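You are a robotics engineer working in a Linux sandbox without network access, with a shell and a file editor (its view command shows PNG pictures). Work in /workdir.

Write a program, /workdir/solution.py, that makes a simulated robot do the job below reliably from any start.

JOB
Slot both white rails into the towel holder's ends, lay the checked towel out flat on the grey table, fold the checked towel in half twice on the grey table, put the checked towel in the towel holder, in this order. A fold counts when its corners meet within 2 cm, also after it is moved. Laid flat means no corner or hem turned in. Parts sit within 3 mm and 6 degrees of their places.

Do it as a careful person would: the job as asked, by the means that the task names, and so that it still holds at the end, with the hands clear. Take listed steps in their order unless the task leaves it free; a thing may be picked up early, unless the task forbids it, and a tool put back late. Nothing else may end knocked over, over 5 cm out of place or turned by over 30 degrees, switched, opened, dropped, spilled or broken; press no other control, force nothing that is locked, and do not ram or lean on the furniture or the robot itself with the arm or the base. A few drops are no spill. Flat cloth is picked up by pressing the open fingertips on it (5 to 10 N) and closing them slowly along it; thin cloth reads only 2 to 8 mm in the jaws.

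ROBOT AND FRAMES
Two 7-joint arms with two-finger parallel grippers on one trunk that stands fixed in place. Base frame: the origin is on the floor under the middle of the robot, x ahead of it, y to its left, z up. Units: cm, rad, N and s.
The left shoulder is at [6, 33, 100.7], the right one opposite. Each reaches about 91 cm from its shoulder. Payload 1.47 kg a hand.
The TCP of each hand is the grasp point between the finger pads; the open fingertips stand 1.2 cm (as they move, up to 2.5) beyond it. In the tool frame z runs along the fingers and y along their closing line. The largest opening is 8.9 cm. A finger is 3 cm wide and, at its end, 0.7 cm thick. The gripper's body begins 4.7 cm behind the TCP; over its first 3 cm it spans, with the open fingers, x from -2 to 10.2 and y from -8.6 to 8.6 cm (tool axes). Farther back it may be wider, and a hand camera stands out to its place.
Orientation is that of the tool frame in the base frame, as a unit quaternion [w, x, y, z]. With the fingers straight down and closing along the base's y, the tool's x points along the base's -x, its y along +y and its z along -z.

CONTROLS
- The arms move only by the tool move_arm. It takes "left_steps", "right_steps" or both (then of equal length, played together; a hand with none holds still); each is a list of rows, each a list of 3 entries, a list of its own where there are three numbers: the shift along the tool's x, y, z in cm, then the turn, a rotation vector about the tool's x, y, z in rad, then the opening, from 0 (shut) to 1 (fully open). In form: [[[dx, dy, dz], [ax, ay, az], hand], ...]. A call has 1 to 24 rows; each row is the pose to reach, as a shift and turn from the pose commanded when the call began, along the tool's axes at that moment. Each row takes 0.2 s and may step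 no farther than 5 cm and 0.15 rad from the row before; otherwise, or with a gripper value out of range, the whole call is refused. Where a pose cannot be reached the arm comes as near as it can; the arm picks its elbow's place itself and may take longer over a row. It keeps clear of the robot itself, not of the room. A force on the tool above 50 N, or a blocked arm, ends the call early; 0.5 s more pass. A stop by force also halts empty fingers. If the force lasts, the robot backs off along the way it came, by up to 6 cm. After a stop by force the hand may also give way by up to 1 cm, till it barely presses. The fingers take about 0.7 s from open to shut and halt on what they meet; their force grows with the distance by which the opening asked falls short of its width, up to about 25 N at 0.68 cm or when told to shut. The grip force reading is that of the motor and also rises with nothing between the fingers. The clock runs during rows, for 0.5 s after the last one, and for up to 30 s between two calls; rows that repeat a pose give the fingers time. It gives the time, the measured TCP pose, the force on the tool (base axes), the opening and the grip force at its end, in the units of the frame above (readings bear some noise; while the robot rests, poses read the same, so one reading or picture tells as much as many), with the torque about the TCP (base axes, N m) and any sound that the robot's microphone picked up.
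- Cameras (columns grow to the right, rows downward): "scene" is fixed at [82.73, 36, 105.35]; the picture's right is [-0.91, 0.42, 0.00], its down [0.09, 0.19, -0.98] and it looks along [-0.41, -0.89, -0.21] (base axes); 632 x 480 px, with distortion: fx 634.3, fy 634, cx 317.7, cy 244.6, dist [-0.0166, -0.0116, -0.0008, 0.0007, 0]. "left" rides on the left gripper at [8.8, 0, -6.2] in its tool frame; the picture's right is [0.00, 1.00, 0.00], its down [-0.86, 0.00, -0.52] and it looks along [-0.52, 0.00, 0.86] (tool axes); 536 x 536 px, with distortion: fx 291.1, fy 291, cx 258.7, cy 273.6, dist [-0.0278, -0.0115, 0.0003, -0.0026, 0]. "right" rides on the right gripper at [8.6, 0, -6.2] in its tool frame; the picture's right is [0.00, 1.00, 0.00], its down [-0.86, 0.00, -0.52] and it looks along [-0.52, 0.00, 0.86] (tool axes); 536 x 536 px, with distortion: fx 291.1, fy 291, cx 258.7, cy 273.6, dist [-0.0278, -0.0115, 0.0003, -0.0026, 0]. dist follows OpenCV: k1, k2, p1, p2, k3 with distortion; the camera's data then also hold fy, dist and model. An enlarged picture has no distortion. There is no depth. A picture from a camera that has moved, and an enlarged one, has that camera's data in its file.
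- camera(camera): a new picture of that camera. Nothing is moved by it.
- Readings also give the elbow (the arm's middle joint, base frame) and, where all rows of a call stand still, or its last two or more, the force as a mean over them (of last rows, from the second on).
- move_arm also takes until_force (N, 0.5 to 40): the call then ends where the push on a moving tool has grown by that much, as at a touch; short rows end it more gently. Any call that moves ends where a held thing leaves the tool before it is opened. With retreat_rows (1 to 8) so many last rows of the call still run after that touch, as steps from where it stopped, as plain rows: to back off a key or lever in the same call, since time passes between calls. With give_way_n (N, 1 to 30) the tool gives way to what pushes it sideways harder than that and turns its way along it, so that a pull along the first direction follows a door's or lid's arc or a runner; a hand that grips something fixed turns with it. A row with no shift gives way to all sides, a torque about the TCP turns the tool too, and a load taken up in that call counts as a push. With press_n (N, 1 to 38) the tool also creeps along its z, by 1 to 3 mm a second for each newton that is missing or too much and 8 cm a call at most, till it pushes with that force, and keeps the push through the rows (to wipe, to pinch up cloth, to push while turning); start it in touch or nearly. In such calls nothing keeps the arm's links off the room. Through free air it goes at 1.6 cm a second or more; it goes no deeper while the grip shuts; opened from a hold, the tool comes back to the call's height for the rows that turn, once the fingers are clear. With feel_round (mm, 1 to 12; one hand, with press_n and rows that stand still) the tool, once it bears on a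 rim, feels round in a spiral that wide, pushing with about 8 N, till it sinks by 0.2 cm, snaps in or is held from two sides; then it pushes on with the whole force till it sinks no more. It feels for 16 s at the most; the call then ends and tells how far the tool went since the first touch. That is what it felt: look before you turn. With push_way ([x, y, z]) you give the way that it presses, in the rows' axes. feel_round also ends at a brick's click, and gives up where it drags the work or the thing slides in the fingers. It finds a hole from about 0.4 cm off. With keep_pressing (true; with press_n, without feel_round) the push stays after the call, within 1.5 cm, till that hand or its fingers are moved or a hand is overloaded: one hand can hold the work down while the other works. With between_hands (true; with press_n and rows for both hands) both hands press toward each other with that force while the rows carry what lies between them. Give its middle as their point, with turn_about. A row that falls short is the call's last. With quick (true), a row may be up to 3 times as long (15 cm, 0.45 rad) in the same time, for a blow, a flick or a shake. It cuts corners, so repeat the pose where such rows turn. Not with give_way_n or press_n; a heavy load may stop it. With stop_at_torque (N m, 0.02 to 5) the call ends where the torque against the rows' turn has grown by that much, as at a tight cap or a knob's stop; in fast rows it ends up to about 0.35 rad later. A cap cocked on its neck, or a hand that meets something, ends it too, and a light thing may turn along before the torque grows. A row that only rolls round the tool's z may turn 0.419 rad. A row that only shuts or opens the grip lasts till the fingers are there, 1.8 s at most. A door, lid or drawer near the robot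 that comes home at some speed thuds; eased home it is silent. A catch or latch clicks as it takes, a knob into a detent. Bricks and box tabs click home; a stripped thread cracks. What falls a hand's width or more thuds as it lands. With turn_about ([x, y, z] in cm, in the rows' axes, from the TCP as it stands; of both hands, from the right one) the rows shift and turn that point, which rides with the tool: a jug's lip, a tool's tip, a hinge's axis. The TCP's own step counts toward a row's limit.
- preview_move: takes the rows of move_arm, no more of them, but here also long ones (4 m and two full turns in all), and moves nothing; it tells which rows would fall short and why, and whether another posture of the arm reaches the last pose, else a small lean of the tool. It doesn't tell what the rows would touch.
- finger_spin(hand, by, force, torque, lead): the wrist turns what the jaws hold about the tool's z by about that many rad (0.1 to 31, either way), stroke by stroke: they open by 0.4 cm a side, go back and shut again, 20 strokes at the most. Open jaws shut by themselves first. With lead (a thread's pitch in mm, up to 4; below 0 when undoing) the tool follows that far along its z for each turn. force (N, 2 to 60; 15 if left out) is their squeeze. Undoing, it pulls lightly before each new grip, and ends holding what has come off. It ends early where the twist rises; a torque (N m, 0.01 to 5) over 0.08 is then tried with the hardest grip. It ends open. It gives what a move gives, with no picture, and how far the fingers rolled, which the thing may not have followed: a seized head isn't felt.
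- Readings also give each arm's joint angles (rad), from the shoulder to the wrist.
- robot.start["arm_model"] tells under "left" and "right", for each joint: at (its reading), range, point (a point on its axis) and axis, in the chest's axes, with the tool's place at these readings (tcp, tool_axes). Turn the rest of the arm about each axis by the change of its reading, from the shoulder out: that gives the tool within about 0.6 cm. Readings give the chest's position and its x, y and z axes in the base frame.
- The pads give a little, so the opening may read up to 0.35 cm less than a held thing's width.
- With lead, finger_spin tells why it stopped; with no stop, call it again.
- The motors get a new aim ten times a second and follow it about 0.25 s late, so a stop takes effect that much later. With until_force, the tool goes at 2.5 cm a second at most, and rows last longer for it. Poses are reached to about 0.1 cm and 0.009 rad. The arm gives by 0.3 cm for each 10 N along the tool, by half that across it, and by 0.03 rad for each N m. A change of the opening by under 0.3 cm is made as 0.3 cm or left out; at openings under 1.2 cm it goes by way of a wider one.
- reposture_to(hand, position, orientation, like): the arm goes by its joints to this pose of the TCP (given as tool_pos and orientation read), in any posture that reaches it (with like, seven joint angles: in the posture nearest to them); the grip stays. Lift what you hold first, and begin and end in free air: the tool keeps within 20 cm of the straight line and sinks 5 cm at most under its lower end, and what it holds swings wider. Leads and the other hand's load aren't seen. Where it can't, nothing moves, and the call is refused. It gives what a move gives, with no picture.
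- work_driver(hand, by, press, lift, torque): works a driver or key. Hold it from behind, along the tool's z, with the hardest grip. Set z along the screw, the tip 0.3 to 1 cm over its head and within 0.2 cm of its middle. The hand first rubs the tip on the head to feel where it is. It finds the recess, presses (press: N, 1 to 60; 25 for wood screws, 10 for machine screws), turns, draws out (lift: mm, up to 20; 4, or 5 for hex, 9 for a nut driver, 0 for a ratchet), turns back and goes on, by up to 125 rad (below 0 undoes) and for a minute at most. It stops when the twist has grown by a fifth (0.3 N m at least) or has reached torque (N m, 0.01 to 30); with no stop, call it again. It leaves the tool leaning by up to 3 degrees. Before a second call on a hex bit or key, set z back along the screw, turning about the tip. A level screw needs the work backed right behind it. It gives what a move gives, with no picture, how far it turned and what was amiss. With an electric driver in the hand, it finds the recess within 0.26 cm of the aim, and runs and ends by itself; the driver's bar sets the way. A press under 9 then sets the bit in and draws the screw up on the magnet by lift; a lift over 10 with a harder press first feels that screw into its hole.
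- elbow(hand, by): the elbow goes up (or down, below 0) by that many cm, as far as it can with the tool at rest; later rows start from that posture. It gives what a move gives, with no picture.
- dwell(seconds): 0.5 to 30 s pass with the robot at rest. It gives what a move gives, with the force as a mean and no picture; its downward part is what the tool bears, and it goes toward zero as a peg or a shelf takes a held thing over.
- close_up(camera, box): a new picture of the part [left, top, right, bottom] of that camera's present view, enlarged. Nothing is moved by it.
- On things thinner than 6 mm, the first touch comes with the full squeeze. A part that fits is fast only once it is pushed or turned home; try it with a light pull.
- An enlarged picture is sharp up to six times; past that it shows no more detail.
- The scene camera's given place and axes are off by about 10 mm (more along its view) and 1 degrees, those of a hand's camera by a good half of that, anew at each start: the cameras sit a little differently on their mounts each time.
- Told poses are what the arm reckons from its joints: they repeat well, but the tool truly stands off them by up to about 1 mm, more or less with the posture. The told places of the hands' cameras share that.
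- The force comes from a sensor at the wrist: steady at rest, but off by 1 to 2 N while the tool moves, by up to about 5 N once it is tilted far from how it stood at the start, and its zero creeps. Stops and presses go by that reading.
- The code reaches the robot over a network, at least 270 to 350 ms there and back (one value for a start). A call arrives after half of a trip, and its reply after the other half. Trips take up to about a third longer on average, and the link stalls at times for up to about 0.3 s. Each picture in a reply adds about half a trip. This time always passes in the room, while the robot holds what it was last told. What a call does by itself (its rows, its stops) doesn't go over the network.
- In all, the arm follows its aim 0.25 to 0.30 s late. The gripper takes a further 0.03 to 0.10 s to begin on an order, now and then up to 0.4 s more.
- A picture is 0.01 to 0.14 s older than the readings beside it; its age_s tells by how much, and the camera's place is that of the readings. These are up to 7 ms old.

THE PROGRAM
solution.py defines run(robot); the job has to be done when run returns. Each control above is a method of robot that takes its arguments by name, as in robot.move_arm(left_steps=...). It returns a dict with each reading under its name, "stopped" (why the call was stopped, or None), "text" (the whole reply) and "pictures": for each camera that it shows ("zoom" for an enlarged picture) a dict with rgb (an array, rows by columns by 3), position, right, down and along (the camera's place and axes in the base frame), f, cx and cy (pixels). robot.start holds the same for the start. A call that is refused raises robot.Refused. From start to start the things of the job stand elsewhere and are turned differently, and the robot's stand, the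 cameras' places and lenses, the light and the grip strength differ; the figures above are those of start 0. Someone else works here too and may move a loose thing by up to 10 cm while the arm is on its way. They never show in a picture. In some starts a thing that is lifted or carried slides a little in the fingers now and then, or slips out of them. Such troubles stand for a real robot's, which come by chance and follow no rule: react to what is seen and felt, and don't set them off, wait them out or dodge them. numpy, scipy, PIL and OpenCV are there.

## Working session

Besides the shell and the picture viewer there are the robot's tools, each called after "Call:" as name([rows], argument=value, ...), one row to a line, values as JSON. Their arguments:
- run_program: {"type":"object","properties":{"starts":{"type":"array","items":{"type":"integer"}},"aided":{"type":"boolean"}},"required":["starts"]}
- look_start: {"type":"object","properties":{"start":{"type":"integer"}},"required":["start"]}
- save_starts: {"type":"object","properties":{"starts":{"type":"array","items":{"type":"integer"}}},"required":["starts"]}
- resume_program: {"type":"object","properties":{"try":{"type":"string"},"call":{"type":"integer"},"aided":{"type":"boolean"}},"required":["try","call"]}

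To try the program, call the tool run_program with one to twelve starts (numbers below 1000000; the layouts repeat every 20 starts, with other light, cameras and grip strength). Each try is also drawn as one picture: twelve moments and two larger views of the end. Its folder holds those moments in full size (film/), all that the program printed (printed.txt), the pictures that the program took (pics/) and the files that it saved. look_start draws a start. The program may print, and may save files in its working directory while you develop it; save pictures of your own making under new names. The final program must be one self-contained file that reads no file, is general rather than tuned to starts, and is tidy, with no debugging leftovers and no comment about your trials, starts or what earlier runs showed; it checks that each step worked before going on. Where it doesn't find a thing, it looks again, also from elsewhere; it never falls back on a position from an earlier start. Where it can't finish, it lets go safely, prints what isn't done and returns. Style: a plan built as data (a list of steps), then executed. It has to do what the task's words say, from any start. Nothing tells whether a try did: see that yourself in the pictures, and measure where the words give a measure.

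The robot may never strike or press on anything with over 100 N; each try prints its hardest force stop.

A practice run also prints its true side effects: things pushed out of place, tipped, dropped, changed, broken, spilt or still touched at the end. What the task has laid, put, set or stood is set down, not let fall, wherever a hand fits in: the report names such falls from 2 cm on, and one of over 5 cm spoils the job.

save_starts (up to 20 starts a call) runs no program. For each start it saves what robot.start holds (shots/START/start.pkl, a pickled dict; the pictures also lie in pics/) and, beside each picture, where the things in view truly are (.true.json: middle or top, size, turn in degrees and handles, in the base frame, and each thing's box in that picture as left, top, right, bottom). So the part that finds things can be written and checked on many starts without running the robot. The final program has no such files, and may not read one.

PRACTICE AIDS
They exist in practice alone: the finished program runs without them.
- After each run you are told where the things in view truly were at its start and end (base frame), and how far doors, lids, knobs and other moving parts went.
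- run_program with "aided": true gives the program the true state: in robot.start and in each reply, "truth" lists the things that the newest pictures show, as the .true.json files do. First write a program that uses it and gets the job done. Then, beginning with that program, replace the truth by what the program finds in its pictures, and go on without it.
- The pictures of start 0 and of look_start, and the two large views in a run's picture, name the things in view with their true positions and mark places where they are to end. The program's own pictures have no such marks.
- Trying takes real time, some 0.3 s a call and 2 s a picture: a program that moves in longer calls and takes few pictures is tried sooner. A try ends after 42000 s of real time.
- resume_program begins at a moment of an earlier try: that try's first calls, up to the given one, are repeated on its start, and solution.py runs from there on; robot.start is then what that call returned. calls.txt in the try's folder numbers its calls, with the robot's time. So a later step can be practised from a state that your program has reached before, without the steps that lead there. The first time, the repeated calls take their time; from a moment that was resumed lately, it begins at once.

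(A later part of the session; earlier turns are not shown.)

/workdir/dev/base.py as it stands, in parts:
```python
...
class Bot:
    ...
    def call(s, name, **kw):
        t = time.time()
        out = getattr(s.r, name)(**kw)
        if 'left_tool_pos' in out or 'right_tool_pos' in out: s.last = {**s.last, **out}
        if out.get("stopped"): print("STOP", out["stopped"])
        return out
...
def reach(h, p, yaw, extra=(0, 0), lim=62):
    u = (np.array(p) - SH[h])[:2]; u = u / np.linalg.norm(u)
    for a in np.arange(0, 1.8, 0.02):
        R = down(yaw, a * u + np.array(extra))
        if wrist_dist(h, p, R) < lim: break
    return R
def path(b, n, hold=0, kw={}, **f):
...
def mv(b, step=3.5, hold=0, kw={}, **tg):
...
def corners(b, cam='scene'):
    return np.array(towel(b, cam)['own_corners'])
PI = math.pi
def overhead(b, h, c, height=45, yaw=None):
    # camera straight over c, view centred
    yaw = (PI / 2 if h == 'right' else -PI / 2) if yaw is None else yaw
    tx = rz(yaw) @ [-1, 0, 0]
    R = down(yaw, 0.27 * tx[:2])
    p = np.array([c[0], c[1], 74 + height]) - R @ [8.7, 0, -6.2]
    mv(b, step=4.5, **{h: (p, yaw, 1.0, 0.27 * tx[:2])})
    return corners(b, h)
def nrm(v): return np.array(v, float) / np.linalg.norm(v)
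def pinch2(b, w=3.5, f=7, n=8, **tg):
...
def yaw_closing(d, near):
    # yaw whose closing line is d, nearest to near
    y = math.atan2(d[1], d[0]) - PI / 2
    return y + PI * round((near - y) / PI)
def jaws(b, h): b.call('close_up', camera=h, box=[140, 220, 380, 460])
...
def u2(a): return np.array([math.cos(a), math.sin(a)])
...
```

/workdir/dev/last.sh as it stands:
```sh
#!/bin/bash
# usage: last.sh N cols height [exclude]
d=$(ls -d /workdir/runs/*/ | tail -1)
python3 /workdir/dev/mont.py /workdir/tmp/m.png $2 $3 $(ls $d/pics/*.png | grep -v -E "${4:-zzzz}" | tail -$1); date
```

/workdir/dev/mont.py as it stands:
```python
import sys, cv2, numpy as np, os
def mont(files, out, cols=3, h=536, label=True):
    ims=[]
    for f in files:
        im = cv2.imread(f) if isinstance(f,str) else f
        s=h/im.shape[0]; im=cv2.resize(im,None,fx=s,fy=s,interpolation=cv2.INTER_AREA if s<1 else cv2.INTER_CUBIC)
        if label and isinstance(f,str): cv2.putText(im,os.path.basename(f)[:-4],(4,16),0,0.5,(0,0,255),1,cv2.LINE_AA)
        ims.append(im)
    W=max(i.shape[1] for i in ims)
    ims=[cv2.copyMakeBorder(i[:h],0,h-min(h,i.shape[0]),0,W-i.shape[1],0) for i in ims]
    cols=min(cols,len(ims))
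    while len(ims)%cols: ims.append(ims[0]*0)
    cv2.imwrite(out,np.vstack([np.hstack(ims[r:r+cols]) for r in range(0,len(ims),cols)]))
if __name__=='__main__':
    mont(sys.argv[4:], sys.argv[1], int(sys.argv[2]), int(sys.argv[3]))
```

View /workdir/tmp/m.png

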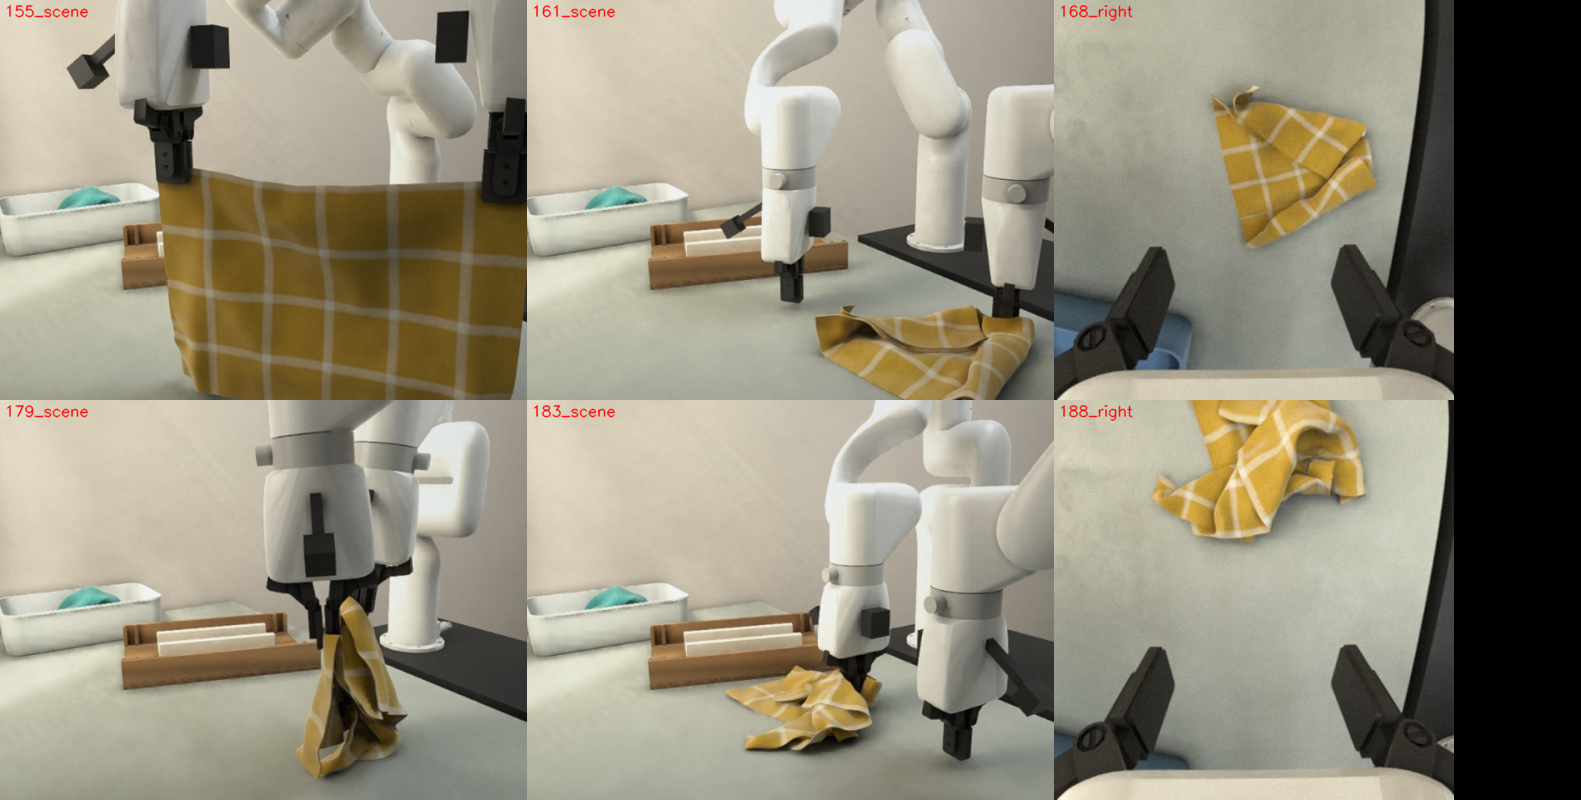

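```bash
cd /workdir; head -14 runs/013_start4/printed.txt | cut -c1-250; sed -n 108,125p runs/013_start4/calls.txt | tr '\n' ';'
```

```text
    TOWEL {'own_corners': [[23.1, -20.8, 74.6], [22.7, 12.4, 74.5], [69.3, 12.9, 74.1], [69.6, -19.0, 74.1]], 'lies_open': 0.97, 'top_z': 75.3}
   pinch right [46.43, -18.18, 76.62] [-0.8, -0.2, 6.8] 0.24 26.9 
   pinch left [46.13, 10.86, 76.64] [0.5, -0.2, 4.9] 0.24 28.0 
    TOWEL {'own_corners': [[63.2, -10.3, 75.6], [44.4, 16.1, 75.4], [45.1, 17.2, 75.0], [64.2, -8.9, 75.5]], 'lies_open': 0.07, 'top_z': 98.9}
STOP stopped in row 20 (right hand): the held thing left the tool; the commanded pose is now the measured one
['stopped in row 20 (right hand): the held thing left the tool; the commanded pose is now the measured one']
    left [30.89, 4.56, 79.42] want [30.79  2.78 78.5 ] F [0.4, 0.4, 0.2] w 0.24
    right [51.37, -20.07, 79.95] want [ 49.37 -19.68  78.5 ] F [0.2, 0.4, -0.5] w 0.0
    TOWEL {'own_corners': [[43.5, -10.3, 78.3], [47.1, 8.2, 75.5], [46.9, 9.4, 74.3], [50.3, -9.6, 78.6]], 'lies_open': 0.24, 'top_z': 79.1}
    TOWEL {'own_corners': [[43.4, -10.2, 78.3], [45.8, 12.9, 77.3], [46.9, 9.6, 74.5], [50.3, -9.5, 78.6]], 'lies_open': 0.27, 'top_z': 79.1}
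   pinch right [25.45, 0.34, 76.75] [1.3, -0.5, 7.2] 0.56 3.4 
   pinch left [44.93, 0.48, 76.77] [-0.1, -0.5, 6.8] 0.68 6.6 
STOP stopped in row 23 (left hand): the force on the tool passed its limit at 58 N (the readings are from after the stop) (hand on the other arm); the commanded pose is now the measured one
['stops so far: 1, the hardest at 58 N', 'stopped in row 23 (left hand): the force on the tool passed its limit at 58 N (the readings are from after the stop) (hand on the other arm); the commanded pose is now the measured one']
108 227.4 s camera;109 227.9 s camera;110 231.3 s move_arm;111 234.8 s move_arm;112 236.0 s move_arm;113 238.3 s move_arm;114 243.4 s move_arm;115 247.0 s move_arm;116 250.9 s move_arm;117 251.2 s camera;118 252.7 s move_arm;119 258.4 s move_arm;120 263.1 s move_arm;121 265.4 s move_arm;122 265.7 s camera;123 267.4 s move_arm;124 269.2 s move_arm;125 274.9 s move_arm;
```

```bash
cd /workdir
cat >> dev/base.py <<'EOF'
class Pair:
    def __init__(s, b, c, ang, half, off):
        s.b, s.q, s.off = b, np.array([c[0], c[1], 76.6, ang, half]), off
    def at(s, h, q):
        p = np.array([*(q[:2] + (1 if h == 'left' else -1) * q[4] * u2(q[3])), q[2]])
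        return p, q[3] + s.off[h]
    def to(s, c, z, ang=None, half=None, g=0, step=2.0, hold=0):
        q0 = s.q; q1 = np.array([c[0], c[1], z, q0[3] if ang is None else ang, q0[4] if half is None else half])
        n = max(1, math.ceil((np.linalg.norm((q1 - q0)[:3]) + abs(q1[3] - q0[3]) * q0[4]) / step), math.ceil(abs(q1[3] - q0[3]) / 0.1))
        def F(h):
            def f(u):
                p, y = s.at(h, q0 + u * (q1 - q0)); return p, reach(h, p, y), g
            return f
        path(s.b, n, hold, left=F('left'), right=F('right')); s.q = q1
def crease_fold(b, A, B, drop, c_end, ang_end, way, off, w=5, inset=1.7, f=7):
    e = nrm(B - A); ang = math.atan2(e[1], e[0]); half = np.linalg.norm(B - A) / 2 - inset; c = (A + B) / 2
    mv(b, right=([*(c - (half + 6) * e), 92], ang + off['right'], w / 8.89), left=([*(c + (half + 6) * e), 92], ang + off['left'], w / 8.89))
    pinch2(b, w=w, f=f, right=(c - half * e, ang + off['right'], 0 * e), left=(c + half * e, ang + off['left'], 0 * e))
    P = Pair(b, c, ang, half, off)
    top = 76.5 + drop - w / 2
    P.to(c, top + 2.5, step=2.5)
    d = way * u2(ang_end - PI / 2); L = drop - w / 2
    P.to(c_end - (L + 3) * d, top + 2.5, ang_end, hold=4); corners(b)
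    P.to(c_end - (L + 2) * d, top, step=1.5)
    P.to(c_end - 4 * d, 78.5, step=1.5); P.to(c_end, 77.5, step=1); corners(b)
    P.to(c_end, 77.5, g=0.3, hold=2); P.to(c_end, 90, g=0.3, step=4)
EOF
cat > dev/e7.py <<'EOF'
def run(robot):
    b = Bot(robot)
    C = corners(b, 'right')[:, :2]
    mv(b, right=([46, -20, 100], PI / 2, 0.6))
    crease_fold(b, (C[0] + C[3]) / 2, (C[1] + C[2]) / 2, 23.2, np.array([38, -12.]), PI * 0.75, -1, dict(left=0, right=0))
    mv(b, left=([30, 30, 105], None, 0.4))
    C = overhead(b, 'right', [45, -3], 35)[:, :2]
    A, B = (C[0] + C[3]) / 2, (C[1] + C[2]) / 2
    e = nrm(B - A); n = np.array([e[1], -e[0]]); m = (A + B) / 2
    mv(b, right=([33, -20, 100], PI * 1.25, 0.6))
    crease_fold(b, m - 23 * n, m, 16.6, np.array([38, -8.]), PI * 0.5, -1, dict(left=PI, right=PI))
    mv(b, left=([30, 30, 105], None, 0.4))
    C = overhead(b, 'right', [45, -8], 30)[:, :2]
EOF
cat dev/base.py dev/e7.py > solution.py
```

```text
(no output)
```

Call:
resume_program(try="011_start4", call=108, aided=true)

```text
start 4: the program ran to its end; ended at 316 s after 35 calls; force stops 0; side effects: none; picture: runs/014_start4/film.png
truly, at the start (base frame, cm): towel holder middle [43.1, -46.6, 76.5], turned 74.0 degrees; white rail middle [42.1, -50.1, 76.9], turned 164.0 degrees; white rail middle [44.1, -43.1, 76.9], turned 164.0 degrees; checked towel middle [46.0, -5.1, 76.3], its own corners [[36.2, -6.8, 74.1], [42.9, -14.6, 74.9], [59.2, 3.3, 74.1], [40.2, -8.6, 78.7]], 18% lying open; grey table top [58.5, -18.0, 74.0], turned 90.0 degrees; towel holder top [43.1, -46.6, 74.8], turned 74.0 degrees; teal t-shirt middle [60.6, -76.8, 77.6], its own corners (two of the hem, then the upper outer ends) [[62.0, -85.0, 74.6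], [60.2, -78.1, 74.5], [71.0, -72.1, 74.5], [53.2, -82.5, 74.5]], the middle of its top edge [63.1, -69.0, 75.0], 19% lying open
truly, at the end (base frame, cm): towel holder middle [43.1, -46.6, 76.5], turned 74.0 degrees; white rail middle [42.1, -50.1, 76.9], turned 164.0 degrees; white rail middle [44.1, -43.1, 76.9], turned 164.0 degrees; checked towel middle [43.7, -5.6, 74.6], its own corners [[51.0, 5.1, 74.1], [50.2, 3.9, 74.1], [46.7, 4.9, 74.1], [52.4, 6.8, 74.3]], 29% lying open; grey table top [58.5, -18.0, 74.0], turned 90.0 degrees
    TOWEL {'own_corners': [[23.1, -20.8, 74.6], [22.7, 12.4, 74.5], [69.3, 12.9, 74.1], [69.6, -19.0, 74.1]], 'lies_open': 0.97, 'top_z': 75.3}
   pinch right [46.44, -18.1, 76.62] [0.3, 0.0, 7.5] 0.24 28.0 
   pinch left [46.16, 10.89, 76.63] [-0.8, 0.6, 5.9] 0.24 26.5 
    TOWEL {'own_corners': [[64.1, -8.4, 75.5], [42.7, 15.7, 75.4], [43.3, 17.0, 75.1], [65.1, -7.2, 75.5]], 'lies_open': 0.07, 'top_z': 98.9}
    TOWEL {'own_corners': [[59.0, -12.6, 74.1], [41.3, 14.4, 74.1], [41.8, 15.5, 74.1], [64.7, -8.8, 74.1]], 'lies_open': 0.49, 'top_z': 76.7}
    TOWEL {'own_corners': [[59.0, -12.6, 74.1], [41.3, 14.4, 74.1], [41.8, 15.5, 74.1], [64.7, -8.8, 74.1]], 'lies_open': 0.5, 'top_z': 76.0}
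   pinch right [35.06, -10.89, 76.64] [0.6, 1.3, 7.9] 0.32 27.5 
   pinch left [50.55, 0.83, 76.72] [0.1, -0.5, 7.6] 0.64 4.8 
    left [50.32, 1.24, 92.61] want [50.37  1.07 93.1 ] F [0.1, -0.1, -0.3] w 0.36
    TOWEL {'own_corners': [[53.6, 6.1, 76.2], [55.6, 2.6, 75.8], [53.5, 3.3, 76.8], [54.4, 6.4, 76.4]], 'lies_open': 0.07, 'top_z': 92.9}
    TOWEL {'own_corners': [[51.0, 5.1, 74.1], [50.2, 3.8, 74.1], [46.7, 4.8, 74.1], [52.2, 6.7, 74.2]], 'lies_open': 0.28, 'top_z': 77.3}
    TOWEL {'own_corners': [[51.0, 5.1, 74.1], [50.2, 3.9, 74.1], [46.7, 4.9, 74.1], [52.4, 6.8, 74.3]], 'lies_open': 0.29, 'top_z': 77.4}
```

```bash
cd /workdir; dev/last.sh 6 3 400
```

```text
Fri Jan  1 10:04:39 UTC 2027
```

View /workdir/tmp/m.png

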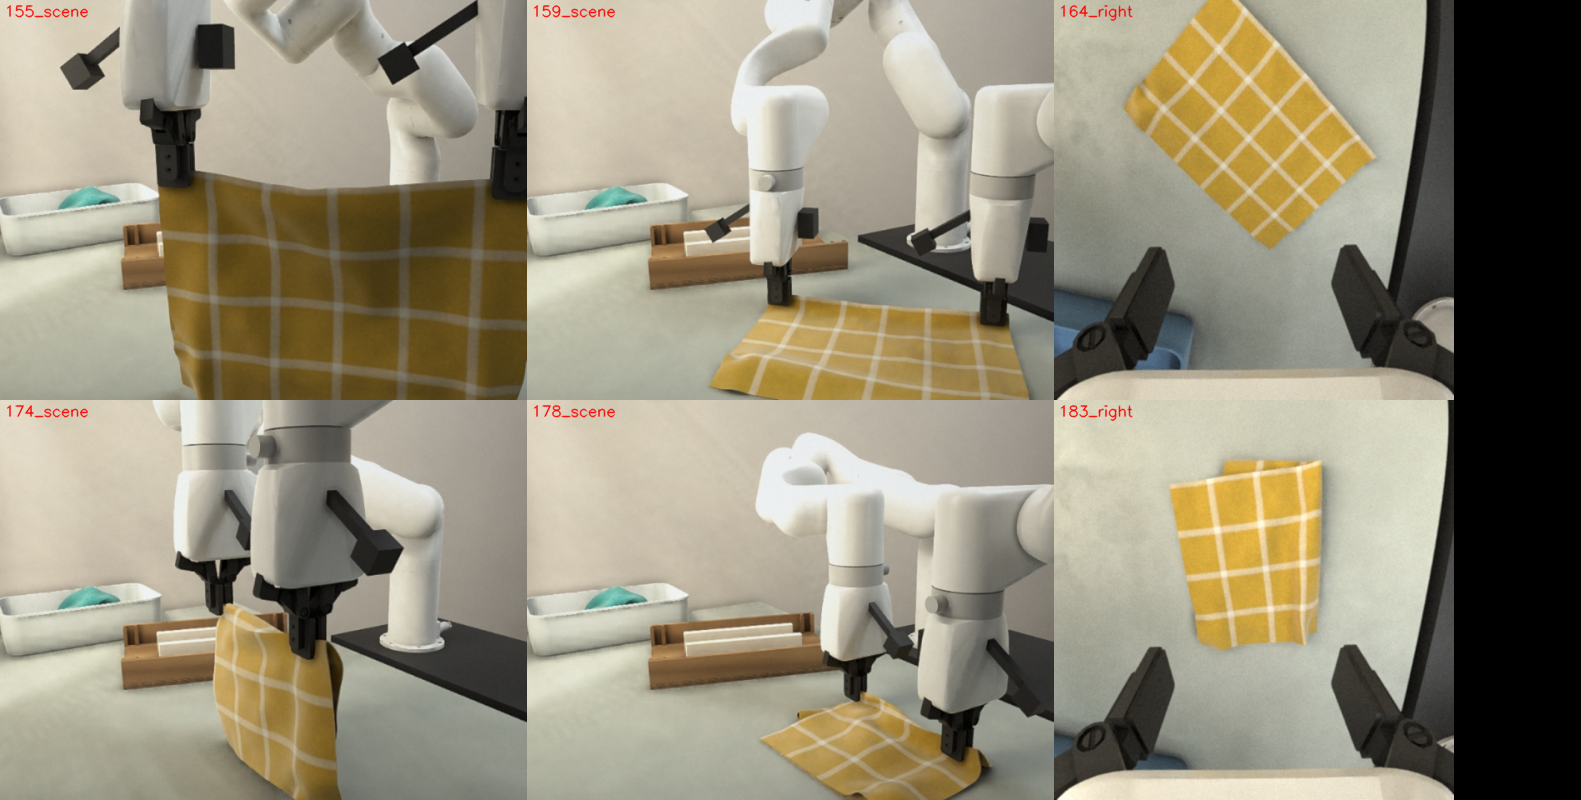

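```bash
cd /workdir
python3 - <<'EOF'
s=open('dev/base.py').read()
s=s.replace("""    P.to(c_end - (L + 3) * d, top + 2.5, ang_end, hold=4); corners(b)
    P.to(c_end - (L + 2) * d, top, step=1.5)
    P.to(c_end - 4 * d, 78.5, step=1.5);""","""    P.to(c_end - (L + 9) * d, top + 2.5, ang_end, hold=4); corners(b)
    P.to(c_end - (L - 2) * d, top - 3, step=2); corners(b)
    P.to(c_end - 3 * d, 78.5, step=2);""")
open('dev/base.py','w').write(s)
EOF
cat dev/base.py dev/e7.py > solution.py
```

```text
(no output)
```

Call:
resume_program(try="011_start4", call=108, aided=true)

```text
start 4: the program ran to its end; ended at 326 s after 37 calls; force stops 0; side effects: none; picture: runs/015_start4/film.png
truly, at the start (base frame, cm): towel holder middle [43.1, -46.6, 76.5], turned 74.0 degrees; white rail middle [42.1, -50.1, 76.9], turned 164.0 degrees; white rail middle [44.1, -43.1, 76.9], turned 164.0 degrees; checked towel middle [46.0, -5.1, 76.3], its own corners [[36.2, -6.8, 74.1], [42.9, -14.6, 74.9], [59.2, 3.3, 74.1], [40.2, -8.6, 78.7]], 18% lying open; grey table top [58.5, -18.0, 74.0], turned 90.0 degrees; towel holder top [43.1, -46.6, 74.8], turned 74.0 degrees; teal t-shirt middle [60.6, -76.8, 77.6], its own corners (two of the hem, then the upper outer ends) [[62.0, -85.0, 74.6], [60.2, -78.1, 74.5], [71.0, -72.1, 74.5], [53.2, -82.5, 74.5]], the middle of its top edge [63.1, -69.0, 75.0], 19% lying open
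truly, at the end (base frame, cm): towel holder middle [43.1, -46.6, 76.5], turned 74.0 degrees; white rail middle [42.1, -50.1, 76.9], turned 164.0 degrees; white rail middle [44.1, -43.1, 76.9], turned 164.0 degrees; checked towel middle [45.5, -9.8, 75.1], its own corners [[56.7, -6.0, 74.3], [46.2, -6.3, 74.1], [50.3, 4.1, 74.1], [52.8, 3.5, 74.1]], 28% lying open; grey table top [58.5, -18.0, 74.0], turned 90.0 degrees
    TOWEL {'own_corners': [[23.1, -20.8, 74.6], [22.7, 12.4, 74.5], [69.3, 12.9, 74.1], [69.6, -19.0, 74.1]], 'lies_open': 0.97, 'top_z': 75.3}
   pinch right [46.46, -18.13, 76.63] [0.1, 0.2, 6.4] 0.24 28.0 
   pinch left [46.12, 10.82, 76.63] [-1.6, 0.0, 7.6] 0.24 28.0 
    TOWEL {'own_corners': [[69.2, -4.1, 75.6], [46.8, 19.4, 75.4], [48.1, 21.8, 75.1], [69.8, -2.8, 75.7]], 'lies_open': 0.08, 'top_z': 98.9}
    TOWEL {'own_corners': [[68.9, -4.8, 74.1], [45.3, 18.6, 74.1], [45.9, 20.0, 74.1], [69.3, -3.6, 74.4]], 'lies_open': 0.23, 'top_z': 93.3}
    TOWEL {'own_corners': [[64.8, -9.0, 74.1], [41.1, 14.6, 74.1], [41.4, 15.8, 74.1], [65.0, -8.0, 74.4]], 'lies_open': 0.5, 'top_z': 76.7}
    TOWEL {'own_corners': [[64.8, -9.0, 74.1], [41.1, 14.6, 74.1], [41.4, 15.8, 74.1], [65.0, -8.0, 74.4]], 'lies_open': 0.51, 'top_z': 75.8}
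   pinch right [38.19, -11.59, 76.65] [-0.2, -0.1, 6.0] 0.32 27.5 
   pinch left [51.91, 2.01, 76.76] [0.1, 0.9, 7.3] 0.56 4.1 
    left [51.83, 2.29, 92.59] want [51.87  2.15 93.1 ] F [0.3, 0.2, -0.2] w 0.24
    TOWEL {'own_corners': [[58.6, -3.8, 74.1], [50.8, -6.3, 74.1], [59.1, 3.7, 75.7], [60.7, 2.6, 75.6]], 'lies_open': 0.14, 'top_z': 92.3}
    TOWEL {'own_corners': [[59.1, -4.2, 74.1], [50.3, -6.1, 74.1], [55.6, 3.7, 74.1], [57.3, 2.8, 74.1]], 'lies_open': 0.19, 'top_z': 86.8}
    right [38.07, -17.79, 77.62] want [ 38.  -17.8  77.5] F [1.2, 0.9, 2.8] w 0.32
    TOWEL {'own_corners': [[56.6, -6.0, 74.8], [46.2, -6.3, 74.1], [50.3, 4.1, 74.1], [52.7, 3.4, 74.1]], 'lies_open': 0.26, 'top_z': 77.6}
    TOWEL {'own_corners': [[56.7, -6.0, 74.3], [46.2, -6.3, 74.1], [50.3, 4.1, 74.1], [52.8, 3.5, 74.1]], 'lies_open': 0.28, 'top_z': 77.4}
```

```bash
cd /workdir; dev/last.sh 8 4 330; tail -1 runs/015_start4/calls.txt
```

```text
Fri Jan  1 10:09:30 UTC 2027
145 325.6 s camera
```

View /workdir/tmp/m.png

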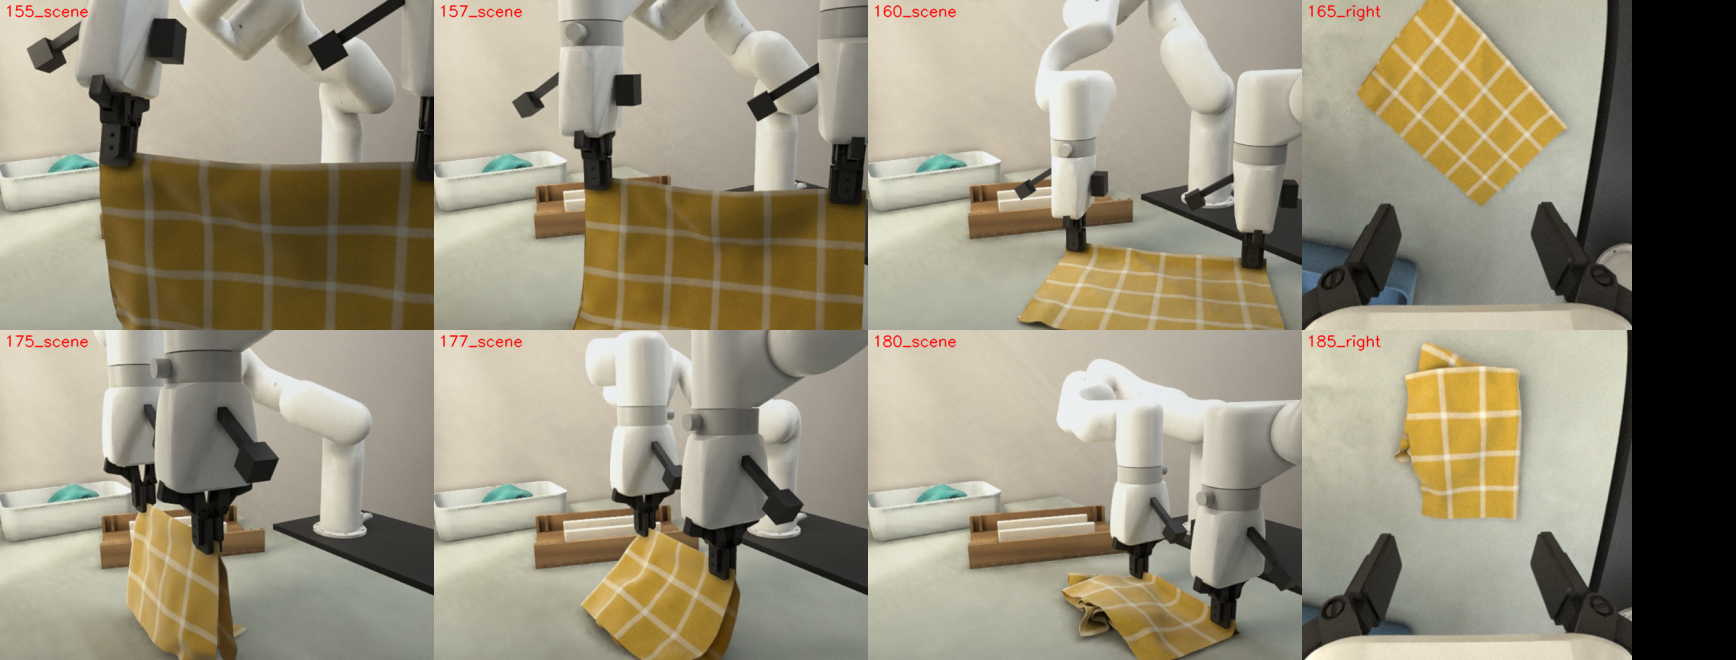

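```bash
cd /workdir && grep -n camera runs/015_start4/calls.txt | tail -6 | tr '\n' ' '
cat >> dev/base.py <<'EOF'
def squeeze(b, hands, w, f, n, tail=3, pre=2):
    ws = [w] * pre + list(np.linspace(w, 1.4, n + 1)[1:]) + [0] * tail
    rows = {h + '_steps': [[[0, 0, 0], [0, 0, 0], float(x / 8.89)] for x in ws] for h in hands}
    o = b.call('move_arm', **rows, press_n=f)
    for h in hands: b.grip[h] = 0
    return {h: (o[h + '_gripper_width'], o[h + '_finger_force'], o[h + '_tool_pos'][2], o[h + '_wrist_force'][2]) for h in hands}
def spread(b, hands, w, f, n):
    ws = [0] * 2 + list(np.linspace(1.4, w, n)) + [w]
    rows = {h + '_steps': [[[0, 0, 0], [0, 0, 0], float(x / 8.89)] for x in ws] for h in hands}
    o = b.call('move_arm', **rows, press_n=f)
    for h in hands: b.grip[h] = w / 8.89
EOF
cat > dev/e8.py <<'EOF'
def run(robot):
    b = Bot(robot)
    C = corners(b, 'right')[:, :2]
    mv(b, right=([30, -35, 105], PI, 0.6))
    first = True
    for w, f, n in [(5, 7, 6), (7, 7, 8), (5, 12, 6), (7, 12, 8), (5, 4, 6), (7, 7, 16), (5, 7, 2), (5, 7, 14), (7, 10, 3), (6, 10, 8)]:
        A, B = (C[0] + C[3]) / 2, (C[1] + C[2]) / 2
        e = nrm(B - A); nn = np.array([e[1], -e[0]]); m = (A + B) / 2 - 2.3 * nn
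        y = yaw_closing(e, 1.25 * PI)
        if first: mv(b, left=([*m, 90], y, w / 8.89)); first = False
        mv(b, left=([*m, 80], y, w / 8.89), hold=1); mv(b, left=([*m, 76.8 - 0.015 * w * w], y, w / 8.89))
        r = squeeze(b, ['left'], w, f, n)
        mv(b, left=([*m, 80], y, 0), hold=2); print('RESULT', w, f, n, r, b.last['left_gripper_width'], b.last['left_finger_force'])
        jaws(b, 'left')
        mv(b, left=([*m, 77], y, 0)); spread(b, ['left'], w, 4, 4)
        mv(b, left=([*m, 80], y, w / 8.89))
        C = corners(b)[:, :2]
EOF
cat dev/base.py dev/e8.py > solution.py
```

```text
122:122 265.6 s camera 127:127 275.7 s camera 135:135 305.4 s camera 137:137 308.2 s camera 140:140 313.4 s camera 145:145 325.6 s camera 
```

Call:
resume_program(try="015_start4", call=127, aided=true)

```text
start 4: the program ran to its end; ended at 464 s after 93 calls; force stops 0; side effects: none; picture: runs/016_start4/film.png
truly, at the start (base frame, cm): towel holder middle [43.1, -46.6, 76.5], turned 74.0 degrees; white rail middle [42.1, -50.1, 76.9], turned 164.0 degrees; white rail middle [44.1, -43.1, 76.9], turned 164.0 degrees; checked towel middle [46.0, -5.1, 76.3], its own corners [[36.2, -6.8, 74.1], [42.9, -14.6, 74.9], [59.2, 3.3, 74.1], [40.2, -8.6, 78.7]], 18% lying open; grey table top [58.5, -18.0, 74.0], turned 90.0 degrees; towel holder top [43.1, -46.6, 74.8], turned 74.0 degrees; teal t-shirt middle [60.6, -76.8, 77.6], its own corners (two of the hem, then the upper outer ends) [[62.0, -85.0, 74.6], [60.2, -78.1, 74.5], [71.0, -72.1, 74.5], [53.2, -82.5, 74.5]], the middle of its top edge [63.1, -69.0, 75.0], 19% lying open
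truly, at the end (base frame, cm): towel holder middle [43.1, -46.6, 76.5], turned 74.0 degrees; white rail middle [42.1, -50.1, 76.9], turned 164.0 degrees; white rail middle [44.1, -43.1, 76.9], turned 164.0 degrees; checked towel middle [46.4, -2.7, 74.4], its own corners [[65.2, -5.2, 74.1], [42.4, 15.6, 74.1], [45.3, 16.2, 74.1], [64.5, -2.9, 74.3]], 48% lying open; grey table top [58.5, -18.0, 74.0], turned 90.0 degrees; towel holder top [43.1, -46.6, 74.8], turned 74.0 degrees
0.6, 0.3, 4.3] w 4.96
    left [52.53, 2.99, 79.22] want [52.8   2.87 80.  ] F [0.4, 0.3, -0.2] w 1.12
RESULT 5 12 6 {'left': (1.12, 27.7, 76.78, 11.1)} 1.12 27.2
    left [52.82, 2.87, 77.05] want [52.8   2.87 77.  ] F [0.3, 0.2, 3.4] w 1.12
    TOWEL {'own_corners': [[65.5, -6.8, 74.1], [43.1, 14.9, 74.1], [43.9, 15.8, 74.2], [65.0, -5.2, 74.6]], 'lies_open': 0.49, 'top_z': 76.3}
    left [52.81, 2.97, 76.14] want [52.76  3.03 76.06] F [1.3, 0.8, 3.3] w 7.04
    left [52.51, 3.21, 79.16] want [52.76  3.03 80.  ] F [0.5, 0.5, -0.4] w 1.24
RESULT 7 12 8 {'left': (1.28, 26.3, 76.79, 11.9)} 1.24 25.5
    TOWEL {'own_corners': [[65.4, -6.1, 74.1], [43.1, 14.9, 74.1], [43.9, 15.8, 74.2], [64.5, -3.6, 74.3]], 'lies_open': 0.49, 'top_z': 77.1}
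    left [52.71, 3.58, 76.57] want [52.65  3.58 76.42] F [0.9, 0.2, 2.5] w 5.0
RESULT 5 4 6 {'left': (0.44, 4.9, 76.77, 3.6)} 0.44 4.8
    TOWEL {'own_corners': [[65.6, -6.5, 74.1], [41.9, 15.3, 74.1], [43.5, 16.0, 74.1], [64.9, -4.1, 74.3]], 'lies_open': 0.49, 'top_z': 76.6}
    left [52.45, 3.55, 76.15] want [52.41  3.49 76.06] F [0.6, -0.2, 2.6] w 7.08
RESULT 7 7 16 {'left': (0.52, 3.1, 76.76, 7.3)} 0.52 3.1
    TOWEL {'own_corners': [[65.1, -5.2, 74.1], [42.9, 15.2, 74.1], [45.4, 15.8, 74.1], [64.4, -2.9, 74.3]], 'lies_open': 0.48, 'top_z': 77.3}
    left [52.87, 4.07, 76.57] want [52.87  4.06 76.42] F [0.5, 0.3, 2.7] w 5.0
RESULT 5 7 2 {'left': (0.48, 4.5, 76.73, 7.4)} 0.48 4.1
    TOWEL {'own_corners': [[65.1, -5.0, 74.1], [43.1, 15.4, 74.1], [45.6, 16.0, 74.1], [64.4, -2.7, 74.3]], 'lies_open': 0.48, 'top_z': 77.4}
    left [53.03, 4.23, 76.58] want [52.96  4.26 76.42] F [0.3, 0.3, 2.8] w 5.0
RESULT 5 7 14 {'left': (0.48, 5.7, 76.74, 7.5)} 0.48 5.5
    TOWEL {'own_corners': [[65.2, -4.9, 74.1], [43.1, 15.5, 74.1], [45.8, 16.1, 74.1], [64.5, -2.7, 74.3]], 'lies_open': 0.48, 'top_z': 77.5}
    left [53.13, 4.32, 76.18] want [53.06  4.34 76.06] F [0.7, -0.1, 2.4] w 7.0
    left [52.89, 4.42, 79.2] want [53.06  4.34 80.  ] F [0.6, 0.2, -0.9] w 0.48
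RESULT 7 10 3 {'left': (0.48, 5.3, 76.73, 10.0)} 0.48 5.6
    TOWEL {'own_corners': [[65.4, -5.7, 74.1], [42.6, 15.5, 74.1], [45.6, 16.1, 74.1], [64.7, -3.5, 74.3]], 'lies_open': 0.48, 'top_z': 77.3}
    left [52.76, 4.06, 79.31] want [52.97  3.95 80.  ] F [0.6, 0.2, -0.8] w 1.0
RESULT 6 10 8 {'left': (1.12, 28.0, 76.8, 10.7)} 1.0 25.0
    TOWEL {'own_corners': [[65.2, -5.2, 74.1], [42.4, 15.6, 74.1], [45.3, 16.2, 74.1], [64.5, -2.9, 74.3]], 'lies_open': 0.48, 'top_z': 77.6}
```

```bash
cd /workdir; dev/last.sh 10 5 300 scene
```

```text
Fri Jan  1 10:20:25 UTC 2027
```

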